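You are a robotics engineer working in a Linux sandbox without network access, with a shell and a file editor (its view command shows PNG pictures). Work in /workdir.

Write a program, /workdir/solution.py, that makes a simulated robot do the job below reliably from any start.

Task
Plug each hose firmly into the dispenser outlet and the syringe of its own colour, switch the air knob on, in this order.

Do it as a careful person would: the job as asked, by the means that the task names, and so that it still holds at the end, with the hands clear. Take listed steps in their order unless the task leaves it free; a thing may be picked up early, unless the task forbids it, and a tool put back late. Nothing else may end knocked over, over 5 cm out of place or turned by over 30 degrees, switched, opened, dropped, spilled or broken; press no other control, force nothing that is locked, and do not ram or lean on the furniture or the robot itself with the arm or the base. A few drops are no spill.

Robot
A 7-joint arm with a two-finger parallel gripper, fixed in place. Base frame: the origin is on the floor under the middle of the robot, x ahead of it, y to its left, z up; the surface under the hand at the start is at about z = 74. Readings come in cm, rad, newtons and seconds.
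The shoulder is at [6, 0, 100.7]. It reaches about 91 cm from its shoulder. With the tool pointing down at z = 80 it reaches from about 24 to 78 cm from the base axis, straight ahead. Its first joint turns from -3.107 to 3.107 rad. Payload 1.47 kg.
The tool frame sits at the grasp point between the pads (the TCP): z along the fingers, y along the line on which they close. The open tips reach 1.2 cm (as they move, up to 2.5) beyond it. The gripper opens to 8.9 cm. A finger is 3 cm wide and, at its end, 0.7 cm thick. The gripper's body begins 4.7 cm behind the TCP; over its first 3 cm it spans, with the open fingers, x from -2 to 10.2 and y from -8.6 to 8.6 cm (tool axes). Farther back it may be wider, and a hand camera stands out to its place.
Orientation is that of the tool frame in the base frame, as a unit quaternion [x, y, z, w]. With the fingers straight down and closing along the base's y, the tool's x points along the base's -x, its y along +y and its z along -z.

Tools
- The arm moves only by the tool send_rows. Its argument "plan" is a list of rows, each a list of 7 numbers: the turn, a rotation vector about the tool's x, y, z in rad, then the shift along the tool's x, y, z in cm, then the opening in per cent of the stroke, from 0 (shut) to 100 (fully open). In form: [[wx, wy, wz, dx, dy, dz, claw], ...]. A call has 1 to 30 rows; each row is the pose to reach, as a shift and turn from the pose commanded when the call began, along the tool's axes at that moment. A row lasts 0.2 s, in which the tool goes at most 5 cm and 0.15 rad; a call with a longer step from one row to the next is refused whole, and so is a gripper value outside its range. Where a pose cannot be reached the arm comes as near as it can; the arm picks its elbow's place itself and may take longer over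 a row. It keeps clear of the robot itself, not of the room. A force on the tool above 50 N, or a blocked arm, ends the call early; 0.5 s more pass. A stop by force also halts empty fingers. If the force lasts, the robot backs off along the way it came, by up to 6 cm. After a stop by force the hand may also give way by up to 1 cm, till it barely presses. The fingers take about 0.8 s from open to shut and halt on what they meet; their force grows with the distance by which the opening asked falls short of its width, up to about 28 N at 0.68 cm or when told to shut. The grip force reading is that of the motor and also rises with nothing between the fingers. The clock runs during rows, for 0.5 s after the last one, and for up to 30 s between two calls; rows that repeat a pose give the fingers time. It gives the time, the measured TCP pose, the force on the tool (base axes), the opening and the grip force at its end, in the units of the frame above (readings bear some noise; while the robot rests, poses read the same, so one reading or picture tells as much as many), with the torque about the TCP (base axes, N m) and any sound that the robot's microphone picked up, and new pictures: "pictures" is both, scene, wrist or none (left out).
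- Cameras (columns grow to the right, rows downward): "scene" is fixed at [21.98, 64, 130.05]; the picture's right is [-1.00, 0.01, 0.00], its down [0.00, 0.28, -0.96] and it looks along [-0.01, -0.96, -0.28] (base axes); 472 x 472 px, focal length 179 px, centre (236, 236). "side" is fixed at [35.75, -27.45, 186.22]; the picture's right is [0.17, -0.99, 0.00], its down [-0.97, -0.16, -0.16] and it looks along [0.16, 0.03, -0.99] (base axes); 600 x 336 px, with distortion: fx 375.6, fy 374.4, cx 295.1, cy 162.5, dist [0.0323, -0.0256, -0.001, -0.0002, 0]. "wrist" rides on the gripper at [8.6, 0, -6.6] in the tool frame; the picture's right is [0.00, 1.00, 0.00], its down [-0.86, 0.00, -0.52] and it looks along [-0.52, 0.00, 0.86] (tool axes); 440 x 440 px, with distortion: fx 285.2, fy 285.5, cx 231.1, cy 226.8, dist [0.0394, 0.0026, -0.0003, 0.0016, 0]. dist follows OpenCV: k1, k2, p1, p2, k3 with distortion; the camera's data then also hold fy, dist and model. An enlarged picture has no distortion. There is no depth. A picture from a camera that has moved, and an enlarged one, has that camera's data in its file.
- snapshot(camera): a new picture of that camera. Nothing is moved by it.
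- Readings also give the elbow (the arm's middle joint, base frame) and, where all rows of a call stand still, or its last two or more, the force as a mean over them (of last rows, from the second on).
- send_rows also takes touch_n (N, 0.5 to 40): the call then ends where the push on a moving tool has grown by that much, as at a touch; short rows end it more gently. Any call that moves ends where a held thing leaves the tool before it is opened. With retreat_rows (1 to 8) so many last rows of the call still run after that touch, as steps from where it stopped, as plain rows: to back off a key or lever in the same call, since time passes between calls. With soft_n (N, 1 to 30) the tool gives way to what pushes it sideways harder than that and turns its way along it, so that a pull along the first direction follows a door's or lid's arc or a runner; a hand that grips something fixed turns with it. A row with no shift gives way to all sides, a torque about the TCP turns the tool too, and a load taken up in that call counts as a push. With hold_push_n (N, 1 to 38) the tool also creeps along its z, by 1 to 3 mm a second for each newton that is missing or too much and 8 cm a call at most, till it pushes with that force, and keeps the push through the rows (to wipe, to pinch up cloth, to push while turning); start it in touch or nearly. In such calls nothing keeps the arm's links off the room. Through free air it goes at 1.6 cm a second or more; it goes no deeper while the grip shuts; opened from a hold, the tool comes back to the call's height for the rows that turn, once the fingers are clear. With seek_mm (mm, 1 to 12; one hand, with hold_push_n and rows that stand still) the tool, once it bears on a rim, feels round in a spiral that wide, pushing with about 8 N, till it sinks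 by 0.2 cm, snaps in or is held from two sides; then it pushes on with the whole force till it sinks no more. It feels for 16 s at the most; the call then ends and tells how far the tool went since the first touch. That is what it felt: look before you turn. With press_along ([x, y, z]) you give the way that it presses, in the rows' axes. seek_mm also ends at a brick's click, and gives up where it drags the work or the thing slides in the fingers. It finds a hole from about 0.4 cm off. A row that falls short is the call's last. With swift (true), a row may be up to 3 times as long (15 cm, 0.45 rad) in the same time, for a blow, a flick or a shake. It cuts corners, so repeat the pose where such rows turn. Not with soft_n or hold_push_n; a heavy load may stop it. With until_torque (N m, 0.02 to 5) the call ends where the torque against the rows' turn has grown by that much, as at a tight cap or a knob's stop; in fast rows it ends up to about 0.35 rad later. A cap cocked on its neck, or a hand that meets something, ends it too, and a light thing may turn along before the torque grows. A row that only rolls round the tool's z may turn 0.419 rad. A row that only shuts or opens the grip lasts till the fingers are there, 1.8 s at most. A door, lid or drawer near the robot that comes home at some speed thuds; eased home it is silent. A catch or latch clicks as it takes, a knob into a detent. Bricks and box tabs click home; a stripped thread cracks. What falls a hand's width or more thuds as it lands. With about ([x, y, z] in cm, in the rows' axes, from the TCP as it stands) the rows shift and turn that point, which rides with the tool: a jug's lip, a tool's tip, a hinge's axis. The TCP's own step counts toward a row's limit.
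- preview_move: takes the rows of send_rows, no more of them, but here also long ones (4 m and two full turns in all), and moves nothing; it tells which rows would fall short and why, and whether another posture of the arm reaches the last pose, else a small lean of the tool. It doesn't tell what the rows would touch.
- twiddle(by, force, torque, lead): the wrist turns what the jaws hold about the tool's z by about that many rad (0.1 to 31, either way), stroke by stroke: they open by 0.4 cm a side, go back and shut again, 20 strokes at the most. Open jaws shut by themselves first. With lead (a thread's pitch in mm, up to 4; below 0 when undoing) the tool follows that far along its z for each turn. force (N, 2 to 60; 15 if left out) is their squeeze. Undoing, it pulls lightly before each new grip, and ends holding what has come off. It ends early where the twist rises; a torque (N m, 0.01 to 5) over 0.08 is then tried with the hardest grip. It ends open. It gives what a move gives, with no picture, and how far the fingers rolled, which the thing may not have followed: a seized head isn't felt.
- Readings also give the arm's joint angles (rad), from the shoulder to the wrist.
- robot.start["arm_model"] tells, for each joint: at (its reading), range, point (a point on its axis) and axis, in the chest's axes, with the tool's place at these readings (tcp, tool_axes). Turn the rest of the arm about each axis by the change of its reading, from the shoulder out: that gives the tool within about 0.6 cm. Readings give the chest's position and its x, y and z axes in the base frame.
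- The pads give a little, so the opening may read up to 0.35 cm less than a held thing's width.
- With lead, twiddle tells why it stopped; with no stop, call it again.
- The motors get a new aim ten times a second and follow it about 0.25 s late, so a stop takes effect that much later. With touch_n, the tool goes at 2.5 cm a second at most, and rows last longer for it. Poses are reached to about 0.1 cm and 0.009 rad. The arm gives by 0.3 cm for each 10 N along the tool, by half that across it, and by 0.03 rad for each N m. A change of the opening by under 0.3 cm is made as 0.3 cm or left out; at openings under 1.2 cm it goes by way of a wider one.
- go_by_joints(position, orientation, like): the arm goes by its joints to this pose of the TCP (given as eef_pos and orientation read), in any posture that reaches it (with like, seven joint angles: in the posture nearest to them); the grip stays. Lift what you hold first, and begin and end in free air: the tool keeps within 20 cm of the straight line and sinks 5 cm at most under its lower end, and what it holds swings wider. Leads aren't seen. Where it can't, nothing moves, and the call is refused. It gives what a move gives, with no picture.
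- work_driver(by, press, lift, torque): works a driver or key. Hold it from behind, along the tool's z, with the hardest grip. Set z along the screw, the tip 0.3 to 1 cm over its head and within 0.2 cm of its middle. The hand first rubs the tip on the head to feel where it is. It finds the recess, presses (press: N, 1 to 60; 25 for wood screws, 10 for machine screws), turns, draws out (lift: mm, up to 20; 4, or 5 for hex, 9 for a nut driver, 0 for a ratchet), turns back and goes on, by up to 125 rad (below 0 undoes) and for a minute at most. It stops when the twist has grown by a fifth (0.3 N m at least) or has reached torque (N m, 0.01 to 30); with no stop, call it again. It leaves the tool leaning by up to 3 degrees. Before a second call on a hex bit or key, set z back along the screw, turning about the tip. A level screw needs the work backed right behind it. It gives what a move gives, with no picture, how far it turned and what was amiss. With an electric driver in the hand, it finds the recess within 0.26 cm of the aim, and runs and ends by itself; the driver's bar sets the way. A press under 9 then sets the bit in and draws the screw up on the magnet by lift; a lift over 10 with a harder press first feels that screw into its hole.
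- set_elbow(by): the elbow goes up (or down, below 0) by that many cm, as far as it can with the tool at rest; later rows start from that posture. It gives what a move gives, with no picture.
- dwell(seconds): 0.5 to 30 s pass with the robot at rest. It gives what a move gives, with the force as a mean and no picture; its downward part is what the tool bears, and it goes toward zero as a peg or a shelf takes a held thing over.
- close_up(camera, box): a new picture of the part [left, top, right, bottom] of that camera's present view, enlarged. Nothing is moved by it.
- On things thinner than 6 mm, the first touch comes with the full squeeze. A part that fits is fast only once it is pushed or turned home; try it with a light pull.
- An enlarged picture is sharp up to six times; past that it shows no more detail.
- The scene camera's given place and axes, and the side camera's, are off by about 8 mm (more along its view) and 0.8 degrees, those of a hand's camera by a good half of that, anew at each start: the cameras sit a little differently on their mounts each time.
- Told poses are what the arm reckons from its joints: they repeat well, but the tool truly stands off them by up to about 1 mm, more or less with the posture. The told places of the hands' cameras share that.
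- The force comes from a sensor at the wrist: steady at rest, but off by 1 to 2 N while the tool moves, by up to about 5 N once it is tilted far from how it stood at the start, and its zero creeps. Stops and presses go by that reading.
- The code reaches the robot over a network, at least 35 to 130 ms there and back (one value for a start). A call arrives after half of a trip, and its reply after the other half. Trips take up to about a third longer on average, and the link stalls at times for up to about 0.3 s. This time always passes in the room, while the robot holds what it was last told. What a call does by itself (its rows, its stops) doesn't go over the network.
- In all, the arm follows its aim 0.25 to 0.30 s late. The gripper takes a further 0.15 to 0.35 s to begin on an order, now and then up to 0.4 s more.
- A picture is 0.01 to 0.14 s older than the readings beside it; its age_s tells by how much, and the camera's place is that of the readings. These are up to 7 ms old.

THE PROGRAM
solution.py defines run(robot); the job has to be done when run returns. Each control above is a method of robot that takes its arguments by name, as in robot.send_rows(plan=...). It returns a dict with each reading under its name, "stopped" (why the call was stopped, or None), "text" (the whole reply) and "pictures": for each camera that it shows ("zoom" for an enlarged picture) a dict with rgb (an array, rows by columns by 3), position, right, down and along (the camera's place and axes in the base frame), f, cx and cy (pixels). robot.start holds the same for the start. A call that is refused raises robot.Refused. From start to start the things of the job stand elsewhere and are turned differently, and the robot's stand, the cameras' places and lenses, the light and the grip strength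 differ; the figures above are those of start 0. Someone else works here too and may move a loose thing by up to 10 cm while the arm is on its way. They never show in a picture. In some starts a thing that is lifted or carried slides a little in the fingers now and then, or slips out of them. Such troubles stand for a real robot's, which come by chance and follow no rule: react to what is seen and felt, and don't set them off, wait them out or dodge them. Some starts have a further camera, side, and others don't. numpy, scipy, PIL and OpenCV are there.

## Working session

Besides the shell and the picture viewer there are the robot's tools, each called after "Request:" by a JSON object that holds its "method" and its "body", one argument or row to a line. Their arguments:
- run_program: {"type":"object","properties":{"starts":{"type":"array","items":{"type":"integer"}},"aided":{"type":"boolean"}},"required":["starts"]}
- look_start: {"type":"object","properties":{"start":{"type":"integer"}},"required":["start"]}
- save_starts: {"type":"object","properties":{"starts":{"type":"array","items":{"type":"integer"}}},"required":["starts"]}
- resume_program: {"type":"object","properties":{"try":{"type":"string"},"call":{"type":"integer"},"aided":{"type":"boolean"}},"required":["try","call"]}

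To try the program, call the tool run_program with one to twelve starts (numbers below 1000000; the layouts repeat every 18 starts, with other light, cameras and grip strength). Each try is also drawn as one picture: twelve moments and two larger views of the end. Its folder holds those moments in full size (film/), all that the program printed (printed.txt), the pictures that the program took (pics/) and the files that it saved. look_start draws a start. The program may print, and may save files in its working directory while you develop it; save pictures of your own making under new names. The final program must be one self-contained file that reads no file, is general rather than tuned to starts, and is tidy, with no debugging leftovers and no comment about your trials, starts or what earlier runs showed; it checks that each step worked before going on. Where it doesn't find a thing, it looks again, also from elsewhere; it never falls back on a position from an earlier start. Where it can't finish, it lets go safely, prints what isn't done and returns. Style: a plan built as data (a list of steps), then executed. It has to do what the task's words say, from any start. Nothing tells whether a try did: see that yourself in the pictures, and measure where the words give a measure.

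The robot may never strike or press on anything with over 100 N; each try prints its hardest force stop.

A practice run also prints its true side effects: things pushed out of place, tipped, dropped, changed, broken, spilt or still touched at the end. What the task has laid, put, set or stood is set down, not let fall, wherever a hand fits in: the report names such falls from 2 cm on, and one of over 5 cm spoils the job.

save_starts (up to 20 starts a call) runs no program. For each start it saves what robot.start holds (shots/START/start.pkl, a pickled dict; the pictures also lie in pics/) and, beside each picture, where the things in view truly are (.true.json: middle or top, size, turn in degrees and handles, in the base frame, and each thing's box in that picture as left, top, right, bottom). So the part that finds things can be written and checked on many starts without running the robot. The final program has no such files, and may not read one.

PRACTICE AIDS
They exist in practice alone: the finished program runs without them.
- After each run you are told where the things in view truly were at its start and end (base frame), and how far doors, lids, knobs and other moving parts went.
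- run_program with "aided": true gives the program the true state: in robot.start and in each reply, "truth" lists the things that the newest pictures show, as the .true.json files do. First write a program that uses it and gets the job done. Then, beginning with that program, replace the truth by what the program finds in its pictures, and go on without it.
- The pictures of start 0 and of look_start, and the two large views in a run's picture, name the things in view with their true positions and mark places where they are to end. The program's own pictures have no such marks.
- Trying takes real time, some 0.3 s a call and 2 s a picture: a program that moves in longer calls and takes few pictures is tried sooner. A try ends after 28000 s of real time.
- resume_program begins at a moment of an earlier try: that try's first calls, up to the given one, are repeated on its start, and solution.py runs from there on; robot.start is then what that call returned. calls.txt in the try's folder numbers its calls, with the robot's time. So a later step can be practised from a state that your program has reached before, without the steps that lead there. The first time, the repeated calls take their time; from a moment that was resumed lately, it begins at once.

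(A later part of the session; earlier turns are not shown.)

```bash
cd /workdir && sed -n 420,882p src/d_job.py
```

```text
            yield from (end for end in ends if self.pilot.admits(end, grip.opening, 1.2))
        for pitch, trailing in [(pitch, True) for pitch in style.pick_pitches] + [(style.pick_pitches[0], False)]:
            for motion in motions:
                laid = motion * plug
                sprung = lying(laid.p, heading_of(laid.p - plug([-14, 0, 0])), tilt_of(plug))
                if (not trailing or self.ready(socket, sprung, pitch, 0.6)) and self.ready(socket, laid, pitch, 1.2):
                    yield motion * grip.pose()

    # -- taking and leaving

    def take(self, grip):
        """From the hover over a grip: come down, shut the fingers and check what they hold."""
        arm, pose = self.arm, grip.pose()
        arm.open_to(grip.opening)
        arm.slide(pose + 3 * UP, touch_n=8)
        if not arm.stopped:
            arm.slide(pose - (grip.thickness == HOSE) * 0.15 * UP, pace=0.45, touch_n=3)
        note('   down', arm.pose.p - pose.p, arm.force)  # DEV
        if arm.pose.p[2] > pose.p[2] + 0.35:
            self.tried.append(grip)
            raise Mishap('the hand came down on something')
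        if arm.stopped:
            arm.nudge(0.04 * UP)
        arm.open_to(0)
        self.taken_at = arm.pose
        note('   width', arm.width)  # DEV
        if not grip.thickness - 0.35 < arm.width < grip.thickness + 0.45:
            raise Mishap('the fingers did not get a clean hold')

    def let_go(self):
        """Open the fingers and lift them clear."""
        self.held = self.taken_at = None
        self.arm.open_to(self.RELEASE)
        self.arm.slide(self.arm.pose + 3 * UP, pace=1.0)

    def pick(self, socket):
        """Take the plug for socket off the table."""
        plug, pitch, close = self.free(socket)
        style = STYLES[socket.kind]
        grip = plug_grip(plug, style, pitch)
        hover = self.approach(grip, depth=self.FRONT_OF_HAND)
        self.tried.append(grip)
        if not self.pilot.reaches(hover, self.arm.width):
            self.arm.open_to(grip.opening)
        self.pilot.go(hover)
        view = self.bench.hide(self.eye.look(plug.p, margin=6.0))
        near = [pose for pose in find_plugs(view, socket.colour) if np.linalg.norm(pose.p - plug.p) < 2.5]
        if not near:
            raise Mishap('the plug is no longer where it was')
        note('   relook', near[0].p - plug.p, near[0].R[:, 0] @ plug.R[:, 0], [(t['centre'], t['yaw']) for t in self.eye.truth or [] if t['name'] == socket.colour + ' hose plug'], near[0].p, heading_of(near[0].R[:, 0]) / DEG - 90)  # DEV
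        plug = fit_resting([close, view], socket.colour, near[0])
        grip = plug_grip(plug, style, pitch)
        narrow = replace(grip, opening=grip.opening - 0.3)
        if not (Tangle(view, socket.colour, plug).spares(narrow) and self.approach(narrow, depth=0.0)):
            self.tried += 2 * [plug_grip(plug, style, other) for other in style.pick_pitches]
            raise Mishap('the plug does not lie free')
        self.take(grip)
        self.held = self.between_pads(self.arm.pose.inverse() * plug)
        self.held, self.match = self.fit_held(self.view_of_hand(socket.colour), socket.colour, self.held, self.STEADY)
        if self.match < 0.92:
            raise Mishap('the plug does not sit as it should')

    def put_back(self):
        """Lay a held plug down where it was taken, and free the hand."""
        arm = self.arm
        try:
            if self.held is not None and arm.width > 0.2:
                if np.linalg.norm(arm.pose.p - self.taken_at.p) > 4:
                    self.carry(self.taken_at + 3 * UP)
                arm.slide(self.taken_at, pace=0.5, touch_n=3)
        except Mishap:
            note('   put back:', repr(__import__('sys').exc_info()[1]))  # DEV
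            self.lower()
        self.let_go()

    def lower(self):
        """Take the hand back from the sockets and down until it meets something."""
        arm, bench = self.arm, self.bench
        back = max(0.0, bench.frame.local(arm.pose.p)[0] - bench.front + 12)
        arm.slide(arm.pose + UP, arm.pose + UP - back * bench.frame.R[:, 0], pace=1.0, touch_n=12)
        lowest = arm.pose(hand_points(round(arm.width, 1)))[:, 2].min()
        arm.slide(arm.pose - (lowest - TABLE - 0.5) * UP, pace=0.5, touch_n=4)

    def ways(self, low, high):
        """Ways for a held plug from low over the table to high before a socket, the plainest first."""
        bench, ways = self.bench, []
        turning = self.arm.chain.line(low, high, 100, 0.05)
        for back, rise in itertools.product((6, 10, 3), (3, 7)):
            before = high + bench.frame.R @ [-back, 0, rise if high.p[2] < TABLE + 12 else rise - 3]
            ways.append((abs(back - 6) + rise, [before]))
            for share, x, y, z in itertools.product((0.15, 0.5, 0.85), (-8, -4, 0, 4), (0, 5, 10), (-3, 2)):
                middle = Pose((low.p + before.p) / 2 + bench.frame.R @ [x, y, z], turning[int(share * len(turning))].R)
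                ways.append((abs(back - 6) + rise + 3 + abs(x) + y + 6 * abs(share - 0.5), [middle, before]))
        return [[low, *way, high] for _, way in sorted(ways, key=lambda pair: pair[0])]

    def carry(self, goal):
        """Bring the held plug to goal, by a way in front of the dispenser and the rack."""
        arm = self.arm
        start = arm.pose + max(0.0, TABLE + 5.5 - arm.pose.p[2]) * UP
        if np.linalg.norm(goal.p - self.taken_at.p) < 4:
            routes = [way[::-1] for way in self.ways(goal, start)]
        else:
            routes = self.ways(start, goal)
        for margin, route in itertools.product((1.2, 0.5), routes):
            if self.pilot.passable(route, arm.width, margin, self.held):
                note('   carry', routes.index(route), [self.bench.frame.local(p.p) for p in route])  # DEV
                return arm.move(*route, pace=2.0, turn=0.08)
        raise Mishap('there is no free way for the plug')

    @staticmethod
    def between_pads(held):
        """The nearest pose of a plug that two flat pads allow."""
        return Pose(held.p * [1, 0, 1], aligning(held.R[:, 0], unit(held.R[:, 0] * [1, 0, 1])) @ held.R)

    def view_of_hand(self, colour):
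        """A picture of the held plug, with the fingers blanked out."""
        view = self.eye.look((self.arm.pose * self.held)(np.vstack([PLUG_BODY, PLUG_PIN])), margin=0.9)
        width = self.arm.width
        finger = corners((-1.6, width / 2 - 0.1, -3), (1.6, 2.5, reach_of_fingers(width)))
        for side in (1, -1):
            view.hidden |= view.outline(self.eye.hand_in(view)(finger * [1, side, 1]))
        view.hidden |= view.image.max(2) < 25
        view.fill_glare(colour, 1.2 * view.scale(self.arm.pose(self.held.p)))
        return view

    def fit_held(self, view, colour, guess, spread):
        hand = self.eye.hand_in(view)
        pose, match = fit_plug(view, colour, hand * guess, spread)
        change = (hand * self.held).inverse() * pose  # DEV
        note('   inspect', change.p, spin_of(change.R) / DEG, round(match, 3), self.arm.width, 'tip', change([TIP, 0, 0]) - [TIP, 0, 0])  # DEV
        pickle.dump((view.image.astype(np.float16), view.focal, view.centre, view.camera.p, view.camera.R, (hand * self.held).p, (hand * self.held).R, pose.p, pose.R, colour, self.arm.width, hand.p, hand.R), open(f'hand_{int(self.arm.clock):04d}.pkl', 'wb'))  # DEV
        return self.between_pads(hand.inverse() * pose), match

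    def inspect(self, colour):
        """How the plug sits in the fingers now: as it was taken, or as it is seen to have slid."""
        if self.arm.width < 1.3:
            raise Mishap('the plug has slipped out')
        view = self.view_of_hand(colour)
        held, match = self.fit_held(view, colour, self.held, self.STEADY)
        if np.linalg.norm(held.p - self.held.p) < 0.07 and match > self.match - 0.025:
            return self.held
        rolls = (0.0,) if self.arm.width > 1.64 else (0.5, 0.25, -0.25)
        guess = held
        for spread, pitches in ((self.SLID, (0,)), (self.SWUNG, (0, -0.2, 0.2))):
            fits = [self.fit_held(view, colour, guess.varied(np.array([0, 0, 0, roll, pitch, 0])), spread)
                    for roll in rolls for pitch in pitches]
            held, match = max(fits, key=lambda fit: fit[1])
            if match > self.match - 0.015:
                break
        strayed = np.linalg.norm(held([TIP, 0, 0]) - self.held([TIP, 0, 0]))
        if match < 0.93 or abs(self.held.local(held.p)[2]) > 0.6 or strayed > 0.75:
            raise Mishap('the plug has slid too far in the fingers')
        return held

    # -- plugging in

    def lined_up(self, socket, held, gap, aim=(0, 0)):
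        """The hand's pose that has the pin in line with socket, that far before it."""
        style, way = STYLES[socket.kind], self.bench.way_in(socket)
        axes = self.bench.attitude(style.heading, style.pitch)
        axes = aligning(axes @ held.R[:, 0], way) @ axes
        target = socket.hole - gap * way + self.bench.seated(socket).R @ [0, *aim]
        return Pose(target - axes @ held([TIP, 0, 0]), axes)

    def bear(self, way, force, tip, start, zero, yielding):
        """One step towards pushing tip with that force along way, with the hand turned as at start.

        Across way, the hand either yields to what it feels or keeps to the line that it started on.
        """
        arm = self.arm
        lacking, lever, drift = -force * way - (arm.force - zero), arm.pose.R @ tip, np.zeros(3)
        if not yielding:
            lacking, drift = (lacking @ way) * way, np.cross(way, np.cross(arm.pose(tip) - start(tip), way))
        give = -arm.chain.compliance(arm.joints) @ np.r_[lacking, np.cross(lever / 100, lacking)]
        righting = 0.6 * spin_of(start.R @ arm.pose.R.T)
        arm.nudge(100 * give[:3] - np.cross(righting, lever) - drift, give[3:] + righting)
        note('     ', force, self.bench.frame.R.T @ (arm.force - zero), self.bench.frame.R.T @ (arm.pose(tip) - self.dbg), arm.width)  # DEV
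        return arm.pose(tip)

    def rock(self, way, reach):
        """Go to and fro across way, which frees a pin that is cocked in its hole."""
        arm = self.arm
        across = reach * unit(np.cross(way, arm.pose.R[:, 1]))
        arm.send([arm.pose + np.sin(phase) * across for phase in np.linspace(0, 2 * np.pi, 13)[1:]] + [arm.pose] * 2)

    def blocked(self, depths):
        """Whether the depths reached under each push tell of a pin that stands on the rim."""
        return any(depths[high] - depths[low] < least for (low, high), least in self.ENTRY.items() if high in depths)

    def push(self, way, tip, forces, travel, entering):
        """Feel forward, then push harder step by step.

        Gives 'home' once the plug has snapped in and holds a light pull, 'rim' where the pin finds no
        hole and 'stiff' where the fingers slip or the forces run out. It ends with no load on the hand.
        """
        arm, outcome = self.arm, 'stiff'
        arm.nudge()
        zero, start, aimed = arm.force, arm.pose, arm.pose(tip)
        arm.sounds = ''
        for _ in range(7):
            if (zero - arm.force) @ way > 1.8:
                break
            arm.nudge(0.17 * way)
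        else:
            return 'rim'
        touch, depths = arm.pose(tip), {0: 0.0}
        note('      touch', self.bench.frame.R.T @ (arm.force - zero), self.bench.frame.R.T @ (touch - self.dbg))  # DEV
        for force in forces:
            point = self.bear(way, force, tip, start, zero, yielding=entering)
            if not entering and force > 28 and 'snap' not in arm.sounds and not arm.stopped:
                self.rock(way, 0.35 if force < 33 else 0.6)
                note('      rocked', self.bench.frame.R.T @ (arm.force - zero), self.bench.frame.R.T @ (arm.pose(tip) - self.dbg), arm.width)  # DEV
            depths[force], astray = (point - touch) @ way, np.linalg.norm(np.cross(point - aimed, way))
            if force == 10:
                aimed = point
            if 'snap' in arm.sounds:
                outcome = 'home'
            elif entering and (self.blocked(depths) or astray > (0.45 if force <= 10 else 0.36) or arm.width < 1.3):
                outcome = 'rim'
            if outcome != 'stiff' or depths[force] > travel or astray > 0.7 or arm.stopped:
                break
        seating = [min(force + 4, forces[-1])] if outcome == 'home' and arm.width > 0.5 else []
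        for force in (*seating, 4, 0):
            self.bear(way, force, tip, start, zero, yielding=entering or force < 10)
        if 'snap' not in arm.sounds:
            return outcome
        for force in (-4, 0):
            self.bear(way, force, tip, start, zero, yielding=True)
        return 'stiff' if 'pop' in arm.sounds else 'home'

    def insert(self, socket):
        """Push the held plug into socket and let go of it."""
        arm, way = self.arm, self.bench.way_in(socket)
        self.dbg = socket.hole  # DEV
        self.carry(self.lined_up(socket, self.held, 2.5))
        for aim in self.AIMS:
            held = self.inspect(socket.colour)
            pose = self.lined_up(socket, held, 0.3, aim)
            if not self.pilot.admits(pose + 0.8 * way, arm.width, 0.0):
                raise Mishap('the hand has no room at the socket')
            arm.move(pose - 0.8 * way, pose, pace=0.8, turn=0.05)
            arm.nudge(pose.p - arm.pose.p)
            firm = np.linalg.norm(held.p - self.held.p) < 0.3
            outcome = self.push(way, held([TIP, 0, 0]), self.PUSHES if firm else self.PUSHES[:4], 0.65, entering=True)
            note(arm.clock, 'insert', socket, aim, outcome)  # DEV
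            if outcome != 'rim':
                break
            arm.move(arm.pose - 2.5 * way, pace=0.5)
        else:
            raise Mishap('the pin does not find the hole')
        self.held = self.taken_at = None
        socket.snapped, socket.presses = outcome == 'home', 0
        socket.state = 'home' if socket.snapped else 'started'
        arm.open_to(self.RELEASE)

    def push_from_behind(self, socket):
        """Take the ferrule of a plug that is part way in, and push on the plug's shoulder."""
        arm, style, way = self.arm, STYLES[socket.kind], self.bench.way_in(socket)
        axes = self.bench.attitude(style.heading, style.shoulder_pitch)
        corner = axes @ [PAD, 0, reach_of_fingers(0.8)]
        past = unit(axes[:, 2] - (axes[:, 2] @ way) * way)
        beside = Pose(socket.hole - (BODY - 1.05) * way + 0.1 * past - corner, axes)
        if np.linalg.norm(beside.p - arm.pose.p) > 3:
            upright = Pose(beside.p, self.bench.attitude(style.heading, style.pitch))
            self.pilot.go(self.hover(upright))
            arm.open_to(self.RELEASE)
            arm.move(upright - 4 * upright.R[:, 2])
        arm.move(beside, pace=0.8, turn=0.06)
        for back in (1.8, 1.45):
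            pose = beside - back * way
            arm.move(pose, pace=0.8)
            arm.nudge(pose.p - arm.pose.p)
            arm.open_to(0)
            note('   ferrule', arm.width)  # DEV
            if arm.width > 0.5:
                break
            arm.open_to(self.RELEASE)
        else:
            return
        self.dbg = socket.hole  # DEV
        outcome = self.push(way, arm.pose.local(socket.hole), self.PUSHES_BEHIND, 1.0, entering=False)
        note(arm.clock, 'behind', socket, outcome)  # DEV
        arm.open_to(self.RELEASE)
        if outcome == 'home':
            socket.state, socket.snapped = 'home', True
        elif outcome == 'stiff':
            socket.presses += 1

    def withdraw(self, socket):
        """Back the open fingers away from the plug in socket."""
        style = STYLES[socket.kind]
        upright = Pose(self.arm.pose.p, self.bench.attitude(style.heading, style.pitch))
        self.arm.slide(upright - 4 * upright.R[:, 2], self.hover(upright), pace=1.5)

    def examine(self, socket):
        """Look at socket, and correct its state where the pictures show the plug standing off or absent.

        A plug that was not heard to snap in counts as home only if it is flush and was pressed with full force.
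        """
        seated, gaps = self.bench.seated(socket), []
        for place in self.PLUG_VIEWS[socket.kind]:
            view = self.view_from(seated.p, *place)
            if view is None:
                continue
            view.hide_hose(socket.colour, seated.p)
            view.hidden |= view.outline(seated(corners((1.0, -2.0, -2.0), (4.0, 2.0, 2.0)))) | (view.image.max(2) < 25)
            fits = [fit_plug(view, socket.colour, seated.varied(np.array([-0.1, 0, 0, roll, 0, 0])), self.SEATED)
                    for roll in (0, 0.5)]
            pose, match = max(fits, key=lambda fit: fit[1])
            note('   gap', socket, seated.local(pose.p), round(match, 2))  # DEV
            pickle.dump((view.image.astype(np.float16), view.focal, view.centre, view.camera.p, view.camera.R, seated.p, seated.R, pose.p, pose.R, socket.colour, 0), open(f'gap_{int(self.arm.clock):04d}.pkl', 'wb'))  # DEV
            gap = -seated.local(pose.p)[0]
            if match > 0.7 and gap < PIN + 0.1:
                gaps.append(gap)
                if gap < self.FLUSH:
                    break
        if gaps:
            limit = self.LATCHED if socket.snapped and socket.presses > 1 else self.FLUSH
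            socket.state = 'home' if min(gaps) < limit and (socket.snapped or socket.presses) else 'started'
        elif self.bare(socket):
            socket.state, socket.snapped, socket.presses = 'empty', False, 0

    def bare(self, socket):
        """Whether the hole of socket is to be seen."""
        for place in (self.OUTLET_VIEWS if socket.kind == 'outlet' else self.SYRINGE_VIEWS)[:3]:
            view = self.view_from(socket.hole, *place)
            for pixel in find_holes(view, socket.colour) if view else []:
                if np.linalg.norm(pixel - view.project(socket.hole)) < 0.3 * view.scale(socket.hole):
                    return True
        return False

    def plug_in(self, kind, rank):
        """Bring a plug of its colour home in a socket."""
        socket, reason = self.bench.ranked(kind)[rank], 'it stays short of home'
        for _ in range(10):
            if socket.state == 'home':
                return
            try:
                if socket.state == 'empty':
                    self.pick(socket)
                    self.insert(socket)
                short = socket.state == 'started'
                if short:
                    self.push_from_behind(socket)
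                self.withdraw(socket)
                if short:
                    self.examine(socket)
            except Mishap as mishap:
                note(self.arm.clock, 'MISHAP', mishap)  # DEV
                reason, was_there = str(mishap), np.linalg.norm(self.arm.pose.p - socket.hole) < 9
                self.put_back()
                if was_there or socket.plugged:
                    self.examine(socket)
        if socket.state != 'home':
            raise Failed(f'no plug is in the {socket}: {reason}')

    def check_plugs(self):
        """Look at all six plugs and put right those that are not home."""
        for _ in range(3):
            for socket in self.bench.sockets:
                self.examine(socket)
            if all(socket.state == 'home' for socket in self.bench.sockets):
                return
            for kind, rank in itertools.product(STYLES, range(len(COLOURS))):
                self.plug_in(kind, rank)

    # -- the air

    def turn_left(self):
        """The clockwise turn that the white bar on the knob still lacks to point at ON."""
        knob = self.bench.knob
        for place in ((0, 31, 22), (30, 31, 26), (-30, 25, 26)):
            view = self.view_from(knob, *place)
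            if view is None:
                continue
            top = view.outline([knob + 1.4 * towards(angle) for angle in np.arange(0, 6.3, 0.2)])
            light = view.image.min(2)
            bright = top & (light > (np.percentile(light[top], 99) + np.median(light[top])) / 2)
            bar = view.on_level(max(blobs(bright, 1), key=len, default=np.zeros((3, 2))), knob[2])
            _, extents, axes = np.linalg.svd(bar - bar.mean(0), full_matrices=False)
            if extents[0] > 2.5 * extents[1] and np.linalg.norm(bar.mean(0) - knob) > 0.3:
                heading = heading_of(axes[0] * np.sign(axes[0] @ (bar.mean(0) - knob)))
                return wrap(heading - self.bench.heading - self.bench.ON)
        raise Failed('the bar on the knob is not to be seen')

    def switch_on(self):
        """Turn the knob clockwise until its bar points at ON."""
        arm, bench = self.arm, self.bench
        loose = [str(socket) for socket in bench.sockets if socket.state != 'home']
        if loose:
            raise Failed('the air stays off, for no plug is home in the ' + ', '.join(loose))
        left = self.turn_left()
        for _ in range(4):
            pose = Pose(bench.knob + (reach_of_fingers(3.0) - 1.0) * UP, bench.attitude(left / 2, 0))
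            self.pilot.go(pose + 5 * UP)
            arm.open_to(5.0)
            arm.move(pose, pace=0.5, touch_n=4)
            arm.open_to(0)
            note('   knob width', arm.width, arm.force, left / DEG)  # DEV
            arm.slide(Pose(arm.pose.p, spin(-(left + 3 * DEG) * UP) @ arm.pose.R), turn=0.06, until_torque=1.0)
            note('   turned', arm.reply['ft_torque'], arm.force, arm.stopped)  # DEV
            arm.open_to(5.0)
            arm.move(arm.pose + 5 * UP, pace=1.5)
            left = self.turn_left()
            note('   left', left / DEG)  # DEV
            if left < 4 * DEG:
                return
        raise Failed('the knob does not reach ON')

    def stand_clear(self):
        self.pilot.go(self.pilot.hub() + 8 * UP)


# ---------------------------------------------------------------------------- the plan

@dataclass(frozen=True)
class Step:
    aim: str
    action: object
    arguments: tuple = ()
    vital: bool = False     # nothing after it can be done without it
    proof: bool = False     # it can only be done once all before it has been made good


def make_plan():
    ranks = list(enumerate(('first', 'second', 'third')))
    return [Step('find the dispenser and the syringes', Job.find_station, vital=True),
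            Step('measure the holes and the knob', Job.measure_holes, vital=True),
            *[Step(f'bring out the plug for the {name} syringe', Job.unthread, (rank,)) for rank, name in ranks],
            *[Step(f'plug the {name} {kind}', Job.plug_in, (kind, rank)) for kind in STYLES for rank, name in ranks],
            Step('check all plugs', Job.check_plugs),
            Step('switch the air on', Job.switch_on, proof=True),
            Step('take the hand clear', Job.stand_clear)]


def perform(job, step):
    """Do one step, again after a mishap. Gives None, or why it could not be done."""
    for _ in range(3):
        try:
            return step.action(job, *step.arguments)
        except (Failed, ValueError, job.arm.robot.Refused) as failure:
            note(job.arm.clock, 'FAILED', step.aim, failure)  # DEV
            reason = failure
        with suppress(Failed):
            job.put_back()
        if not isinstance(reason, Mishap):
            break
    return reason


def run(robot):
    job, plan, undone = Job(robot), make_plan(), []
    for index, step in enumerate(plan):
        reason = perform(job, step)
        if reason is not None:
            undone.append(f'{step.aim} ({reason})')
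            if step.vital:
                undone += [later.aim for later in plan[index + 1:]]
                break
        elif step.proof:
            undone.clear()
    if undone:
        print('Not done:', *undone, sep='\n  ')
```

```bash
cd /workdir && cat src/c_bench.py
```

```text
# ---------------------------------------------------------------------------- the bench

@dataclass(frozen=True)
class Style:
    """How the hand stands for one kind of socket. Headings count from the way into the outlets."""
    heading: float          # of the hand at the socket
    pick_pitches: tuple     # of the hand as it takes the plug, the best first
    pitch: float            # of the hand at the socket, after the best pick
    lead: float             # how far the fingers' front corner is ahead of the plug's middle
    shoulder_pitch: float   # of the hand as it pushes a plug from behind
    rest_heading: float     # the handiest way for the plug to lie


STYLES = {'outlet': Style(0.0, (12 * DEG,), 12 * DEG, 0.9, 45 * DEG, 80 * DEG),
          'syringe': Style(-170 * DEG, (52 * DEG, 43 * DEG, 34 * DEG), -38 * DEG, 1.3, -38 * DEG, -80 * DEG)}


@dataclass(eq=False)
class Socket:
    kind: str
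    colour: str
    hole: np.ndarray
    state: str = 'empty'    # then 'started' with a plug part way in, then 'home'
    snapped: bool = False   # whether its plug was heard to snap in
    presses: int = 0        # how often its plug was pressed with full force

    @property
    def plugged(self):
        return self.state != 'empty'

    def __str__(self):
        return f'{self.colour} {self.kind}'


class Bench:
    """The dispenser, the syringes and what else the arm must keep clear of.

    Its frame stands under the knob: x leads into the outlets, y to the left, z is the height.
    """

    DISPENSER = [((-4.6, -11.6, 0), (5.5, 7.6, TABLE + 8.6)), ((-1.6, -13.8, 0), (1.6, 9.8, TABLE + 0.7)),
                 ((-1.6, -1.6, 0), (1.6, 1.6, TABLE + 11.3))]
    ON = -45 * DEG
    SILL_AND_WALL = [((-200, -200, 98.5), (-21, -45.5, 104)), ((-200, -200, 0), (200, -65, 300))]

    def __init__(self, knob, syringes, shoulder):
        self.knob, self.shoulder = knob, shoulder
        self.sockets = [Socket('syringe', colour, hole) for colour, hole in syringes.items()]
        self.settle()

    def settle(self):
        """Work out the frame and the obstacles from where the holes now are."""
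        rows = [np.array([socket.hole for socket in self.of(kind)]) for kind in STYLES if self.of(kind)]
        along = np.linalg.svd(np.vstack([row - row.mean(0) for row in rows])[:, :2])[2][0]
        inward = np.array([-along[1], along[0], 0])
        self.heading = heading_of(inward * np.sign(inward @ (self.knob - self.shoulder)))
        self.frame = Pose(self.knob * [1, 1, 0], spin(self.heading * UP))
        caps = self.frame.local([socket.hole for socket in self.of('syringe')])
        low, high = caps.min(0) * [1, 1, 0], caps.max(0) * [1, 1, 0]
        self.rack = [(low + [-3.6, -2.8, 0], high + [3.2, 3.5, TABLE + 0.45]),
                     (low + [-1.0, -5.0, 0], high + [1.6, 5.6, TABLE + 0.7]),
                     (low + [1.5, -2.8, 0], high + [2.7, 3.5, TABLE + 9.6])]
        self.columns = [(cap * [1, 1, 0] - [1.4, 1.7, 0], cap + [1.4, 1.7, 0]) for cap in caps]
        self.front = min(low[0], self.DISPENSER[0][0][0])

    def of(self, kind):
        return [socket for socket in self.sockets if socket.kind == kind]

    def ranked(self, kind):
        """The sockets of that kind, from the one nearest to the other kind outwards."""
        middle = np.mean([socket.hole for socket in self.sockets], axis=0)
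        return sorted(self.of(kind), key=lambda socket: np.linalg.norm(socket.hole - middle))

    def partner(self, socket):
        return next(other for other in self.sockets if other.colour == socket.colour and other is not socket)

    def way_in(self, socket):
        return -UP if socket.kind == 'syringe' else self.frame.R[:, 0]

    def attitude(self, heading, pitch):
        return attitude(self.heading + heading, pitch)

    def seated(self, socket):
        """The pose of a plug that is home in socket."""
        way, left = self.way_in(socket), self.frame.R[:, 1]
        return Pose(socket.hole - BODY / 2 * way, np.column_stack([way, left, np.cross(way, left)]))

    def plug_boxes(self):
        ends = [self.frame.local([socket.hole, socket.hole - 4.5 * self.way_in(socket)])
                for socket in self.sockets if socket.plugged]
        return [(end.min(0) - CORNER, end.max(0) + CORNER) for end in ends]

    def boxes(self):
        return self.DISPENSER + self.rack + self.columns + self.plug_boxes()

    def gap(self, points, boxes):
        """The least distance from points to boxes, below zero inside one."""
        boxes = np.array(boxes, float)
        local = self.frame.local(points)[:, None]
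        beyond = np.maximum(boxes[:, 0] - local, local - boxes[:, 1])
        return (np.linalg.norm(np.maximum(beyond, 0), axis=2) + np.minimum(beyond.max(2), 0)).min()

    def hide(self, view):
        """Blank out the coloured parts of the dispenser and the syringes in view, with their plugs."""
        collar = corners((-0.2, -2.1, -2.1), (0.2, 2.1, 2.1)) @ self.frame.R.T
        shapes = [self.frame(corners(low + [-0.5, -0.5, TABLE + 2.2], high + 0.5)) for low, high in self.columns]
        shapes += [self.frame(corners(low - 0.3, high + 0.3)) for low, high in self.plug_boxes()]
        shapes += [socket.hole + collar for socket in self.of('outlet')]
        for shape in shapes:
            view.hidden |= view.outline(shape)
        return view


class Canopy:
    """How high the hoses of those colours hang over each spot in front of the station, as views show it."""

    CELL = 0.6
    GRID = (40, 100, 40)

    def __init__(self, bench, views=(), colours=()):
        self.frame = Pose(bench.frame([bench.front - 24, -46, TABLE + 3]), bench.frame.R)
        self.top = np.zeros(self.GRID[:2])
        cells = self.frame(np.moveaxis(np.indices(self.GRID), 0, -1) * self.CELL)
        for colour in colours:
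            labels, _ = ndimage.label(carve(views, colour, cells.reshape(-1, 3)).reshape(self.GRID), np.ones((3, 3, 3)))
            hung = (labels > 0) & (np.bincount(labels.ravel())[labels] >= 15)
            self.top = np.maximum(self.top, (hung * cells[..., 2]).max(2))
        self.top = ndimage.grey_dilation(self.top, footprint=disc(2))

    def covers(self, points):
        cells = self.frame.local(points)[:, :2] / self.CELL
        return (ndimage.map_coordinates(self.top, cells.T, order=0) > points[:, 2] - 0.5).any()


@dataclass(frozen=True)
class Grip:
    """A grip on something that lies on the table. The fingers' lowest edge comes down over spot."""
    spot: np.ndarray
    heading: float
    pitch: float
    thickness: float = 2 * CORNER
    opening: float = 2.7
    height: float = 0.1

    def pose(self):
        axes = attitude(self.heading, self.pitch)
        lowest = axes @ [-PAD * np.sign(self.pitch), 0, reach_of_fingers(self.thickness)]
        return Pose(np.r_[self.spot[:2], TABLE + self.height] - lowest, axes)

    def resembles(self, other):
        return (np.linalg.norm(self.spot - other.spot) < 1.0 and abs(wrap(self.heading - other.heading)) < 10 * DEG
                and abs(self.pitch - other.pitch) < 3 * DEG and abs(self.height - other.height) < 0.3)

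    def footprint(self, skip):
        """Points on the table that the fingers come down on or sweep over, but for skip next to the thing."""
        tip = reach_of_fingers(self.opening)
        edge = self.pose()([[x, 0, z] for x in np.linspace(-PAD, PAD, 13) for z in np.linspace(tip - 2, tip, 9)])
        along = (edge[edge[:, 2] < TABLE + self.height + 0.7] - self.spot) @ towards(self.heading)
        across = np.arange(self.thickness / 2 + skip, self.opening / 2 + 0.85, 0.12)
        points = [[x, y, 0] for x in np.arange(along.min(), along.max(), 0.15) for y in (*across, *-across)]
        return Pose(np.r_[self.spot[:2], TABLE + HOSE / 2], spin(self.heading * UP))(points)


class Tangle:
    """What lies in the fingers' way round a plug of that colour, as one view shows it."""

    def __init__(self, view, colour, plug):
        self.view = view
        self.others = view.clutter & ~view.mask(colour)
        self.all = view.clutter & ~view.outline(plug(PLUG_BODY * 1.15))
        self.plugs = np.any([view.thick(view.mask(each)) for each in COLOURS], axis=0) & self.all
        self.loose = [(each, other) for each in COLOURS if each != colour for other in find_plugs(view, each)]
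        for each, other in self.loose:
            self.plugs |= view.outline(other(PLUG_PIN)) | view.outline(other(PLUG_FERRULE))
            self.plugs |= view.outline(other(PLUG_NECK)) & view.mask(each)

    def share(self, mask, points):
        return self.view.sample(mask, points, outside=1).mean()

    def covers(self, plug):
        """Whether another hose lies across plug."""
        return self.share(self.others, plug([[x, 0, 0.4] for x in np.arange(-2.8, TIP, 0.1)])) > 0.05

    def fouling(self, plug, laid):
        """How badly the hose sweeps over other plugs, or comes to lie on them, when plug goes to laid."""
        lines = np.linspace(plug([-13, 0, 0]), np.linspace(plug.p, laid.p, 9)[3:], 25)
        gaps = [np.linalg.norm(lines - other.p, axis=2).min(0) for _, other in self.loose]
        return sum(max(0.0, 3 - gap[-1]) + max(0.0, 2 - gap.min()) for gap in gaps)

    def spares(self, grip):
        """Whether the fingers miss the other plugs and, unless they stay above them, the hoses."""
        hoses = [] if grip.height > HOSE else [(self.all, 0.2), (self.others, -0.04)]
        return all(self.share(mask, grip.footprint(skip)) < 0.012 for mask, skip in [(self.plugs, 0.2), *hoses])


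def plug_grip(plug, style, pitch):
    """A grip with which a plug goes into a socket of that style. The pitch counts from the plug's own."""
    front = np.array([style.lead, 0, Grip.height - FLAT + 2 * PAD * np.sin(pitch)])
    lowest = min(plug([front, front - 2 * PAD * attitude(0, pitch)[:, 0]]), key=lambda corner: corner[2])
    return Grip(lowest, heading_of(plug.R[:, 0]), pitch - tilt_of(plug), height=lowest[2] - TABLE)


def spare_grips(plug):
    """Grips on a plug that serve to shift it, the handiest first."""
    heading, grips = heading_of(plug.R[:, 0]), []
    for flip, pitch, ahead, skew in itertools.product((0, np.pi), np.array([0, -15, 12, 25, 40, 52, 56]) * DEG,
                                                      (0.0, 0.7, -0.7, 1.25), np.array([0, 15, -15]) * DEG):
        grip = Grip(plug.p + ahead * towards(heading), heading + flip + skew, pitch)
        cost = abs(pitch) + abs(ahead) + flip / 4 + 6 * abs(skew)
        grips.append((cost, grip))
        if abs(pitch) < 30 * DEG and not skew:
            grips.append((3 + cost + 3 * abs(pitch), replace(grip, height=HOSE + 0.06)))
    return [grip for _, grip in sorted(grips, key=lambda pair: pair[0])]


def hose_grips(hose, end):
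    """Grips on the stretches of a hose, those near the point end and upright first."""
    grips = [Grip(point, along + flip, pitch, HOSE, 1.8) for point, along in hose for flip in (0, np.pi)
             for pitch in np.array([0, -15, 12, 25, 40]) * DEG if np.linalg.norm(point - end) > 3]
    return sorted(grips, key=lambda grip: np.linalg.norm(grip.spot - end) + 4 * abs(grip.pitch))


class Pilot:
    """Takes the hand about the bench without touching anything."""

    HIGH = TABLE + 25
    FOLDED = 2.7    # the elbow angle beyond which the arm is in its own way when it swings

    def __init__(self, arm, bench):
        self.arm, self.bench, self.chain = arm, bench, arm.chain
        self.canopy = Canopy(bench)

    def clearance(self, pose, width, joints=None, held=None):
        """The room round the hand, the plug that it holds and, given the joints, the forearm."""
        hand = pose(hand_points(round(width, 1)))
        points = hand if held is None else np.vstack([hand, (pose * held)(np.vstack([PLUG_BODY, PLUG_PIN]))])
        bulk = hand[hand_points(round(width, 1))[:, 2] < -4.5]
        room = min(self.bench.gap(points, self.bench.boxes()), self.bench.gap(hand, self.bench.SILL_AND_WALL) - 1.5,
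                   bulk[:, 2].min() - TABLE - 1.4)
        if joints is not None:
            elbow, wrist = self.chain.forward(joints)[1][[3, 5]]
            links = np.vstack([np.linspace(elbow, wrist, 8), np.linspace(wrist, pose([0, 0, -25]), 3)])
            room = min(room, self.bench.gap(links, self.bench.SILL_AND_WALL) - 7, self.chain.off_post(joints))
        return room

    def passable(self, route, width, margin, held=None):
        """Whether the arm can follow the lines through route, with that much room or as much as at its ends."""
        joints = self.chain.posture(route[0])
        ends = [(pose.p, self.clearance(pose, width, held=held)) for pose in (route[0], route[-1])]
        for start, end in zip(route, route[1:]):
            for pose in self.chain.line(start, end, 2.0, 0.15):
                joints = None if joints is None else self.chain.solve(pose, joints, centring=2)
                needed = min(margin, *[room - 0.15 + 0.1 * np.linalg.norm(pose.p - point) for point, room in ends])
                if joints is None or self.clearance(pose, width, joints, held) < needed:
                    return False
        return True

    def snags(self, route, width, depth=30.0):
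        """Whether the hand, back to that depth, comes under or against a hanging hose on the way through route."""
        hand = hand_points(width)[hand_points(width)[:, 2] > -depth]
        poses = itertools.chain(route[:1], *[self.chain.line(*leg, 1.5, 0.15) for leg in zip(route, route[1:])])
        return self.canopy.top.any() and any(self.canopy.covers(pose(hand)) for pose in poses)

    def admits(self, pose, width, margin):
        roll = self.chain.heading(pose) - self.chain.bearing(pose.p)
        if self.clearance(pose, width) < margin or abs(roll) > 172 * DEG:
            return False
        joints = self.chain.posture(pose)
        return joints is not None and self.clearance(pose, width, joints) >= margin

    def hub(self):
        return Pose(self.bench.frame([-19, -10, self.HIGH + 5]), self.bench.attitude(0, 10 * DEG))

    def exits(self, pose, width):
        """Poses in the open, above pose or towards the hub, from which the arm may swing."""
        raised = pose + max(0.0, self.HIGH - pose.p[2]) * UP
        inward = (self.hub().p - raised.p) * [1, 1, 0]
        for share, sink in ((0, 0), (0.3, 0), (0.6, 0), (0.3, 6), (1, 0), (0, -6), (0.6, 9), (1, 9)):
            candidate = raised + share * inward - sink * UP * (pose.p[2] < self.HIGH - sink)
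            for _ in range(4):
                if not self.admits(candidate, width, 2.0):
                    break
                if self.chain.posture(candidate)[3] < self.FOLDED:
                    if self.passable([pose, candidate], width, 1.5):
                        yield candidate
                    break
                candidate += 3 * towards(self.chain.bearing(candidate.p)) + 1.5 * UP

    def reaches(self, pose, width):
        return next(self.exits(pose, width), None) is not None

    def swings_clear(self, start, end, width):
        path = [(self.chain.forward(joints)[0], joints) for joints in np.linspace(start, end, 14)]
        floor = min(path[0][0].p[2], path[-1][0].p[2], self.HIGH) - 4
        return all(pose.p[2] > floor and self.clearance(pose, width, joints) > 1.5 for pose, joints in path)

    def swing_to(self, pose):
        """Swing to a pose in the open, directly or by way of the hub. False where the robot finds no way."""
        arm, posture = self.arm, self.chain.posture(pose)
        if self.swings_clear(arm.joints, posture, arm.width) and arm.swing(pose, posture):
            return True
        note('   via hub')  # DEV
        if not arm.swing(self.hub(), self.chain.posture(self.hub())):
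            arm.move(self.hub())
        return arm.swing(pose, posture)

    def leave(self):
        """Take the hand up into the open, by the first exit that the arm can get to."""
        arm = self.arm
        for pose in itertools.chain(self.exits(arm.pose, arm.width), [arm.pose + 6 * UP]):
            with suppress(Short):
                if np.linalg.norm(pose.p - arm.pose.p) > 1.5:
                    arm.move(pose, pace=4.0)
                return
            note('   exit short', self.bench.frame.local(pose.p), self.bench.frame.local(arm.pose.p), arm.joints)  # DEV
        raise Mishap('the hand cannot get into the open')

    def go(self, goal):
        """Take the empty hand to goal, over the top of everything."""
        arm, width = self.arm, self.arm.width
        if np.linalg.norm(goal.p - arm.pose.p) < 0.3 and np.linalg.norm(spin_of(goal.R @ arm.pose.R.T)) < 0.02:
            return
        self.leave()
        entry = next((entry for entry in self.exits(goal, width) if self.swing_to(entry)), None)
        if entry is None:
            raise Mishap('there is no free way to that place')
        if np.linalg.norm(goal.p - entry.p) > 0.1:
            arm.move(goal, pace=4.0)
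```

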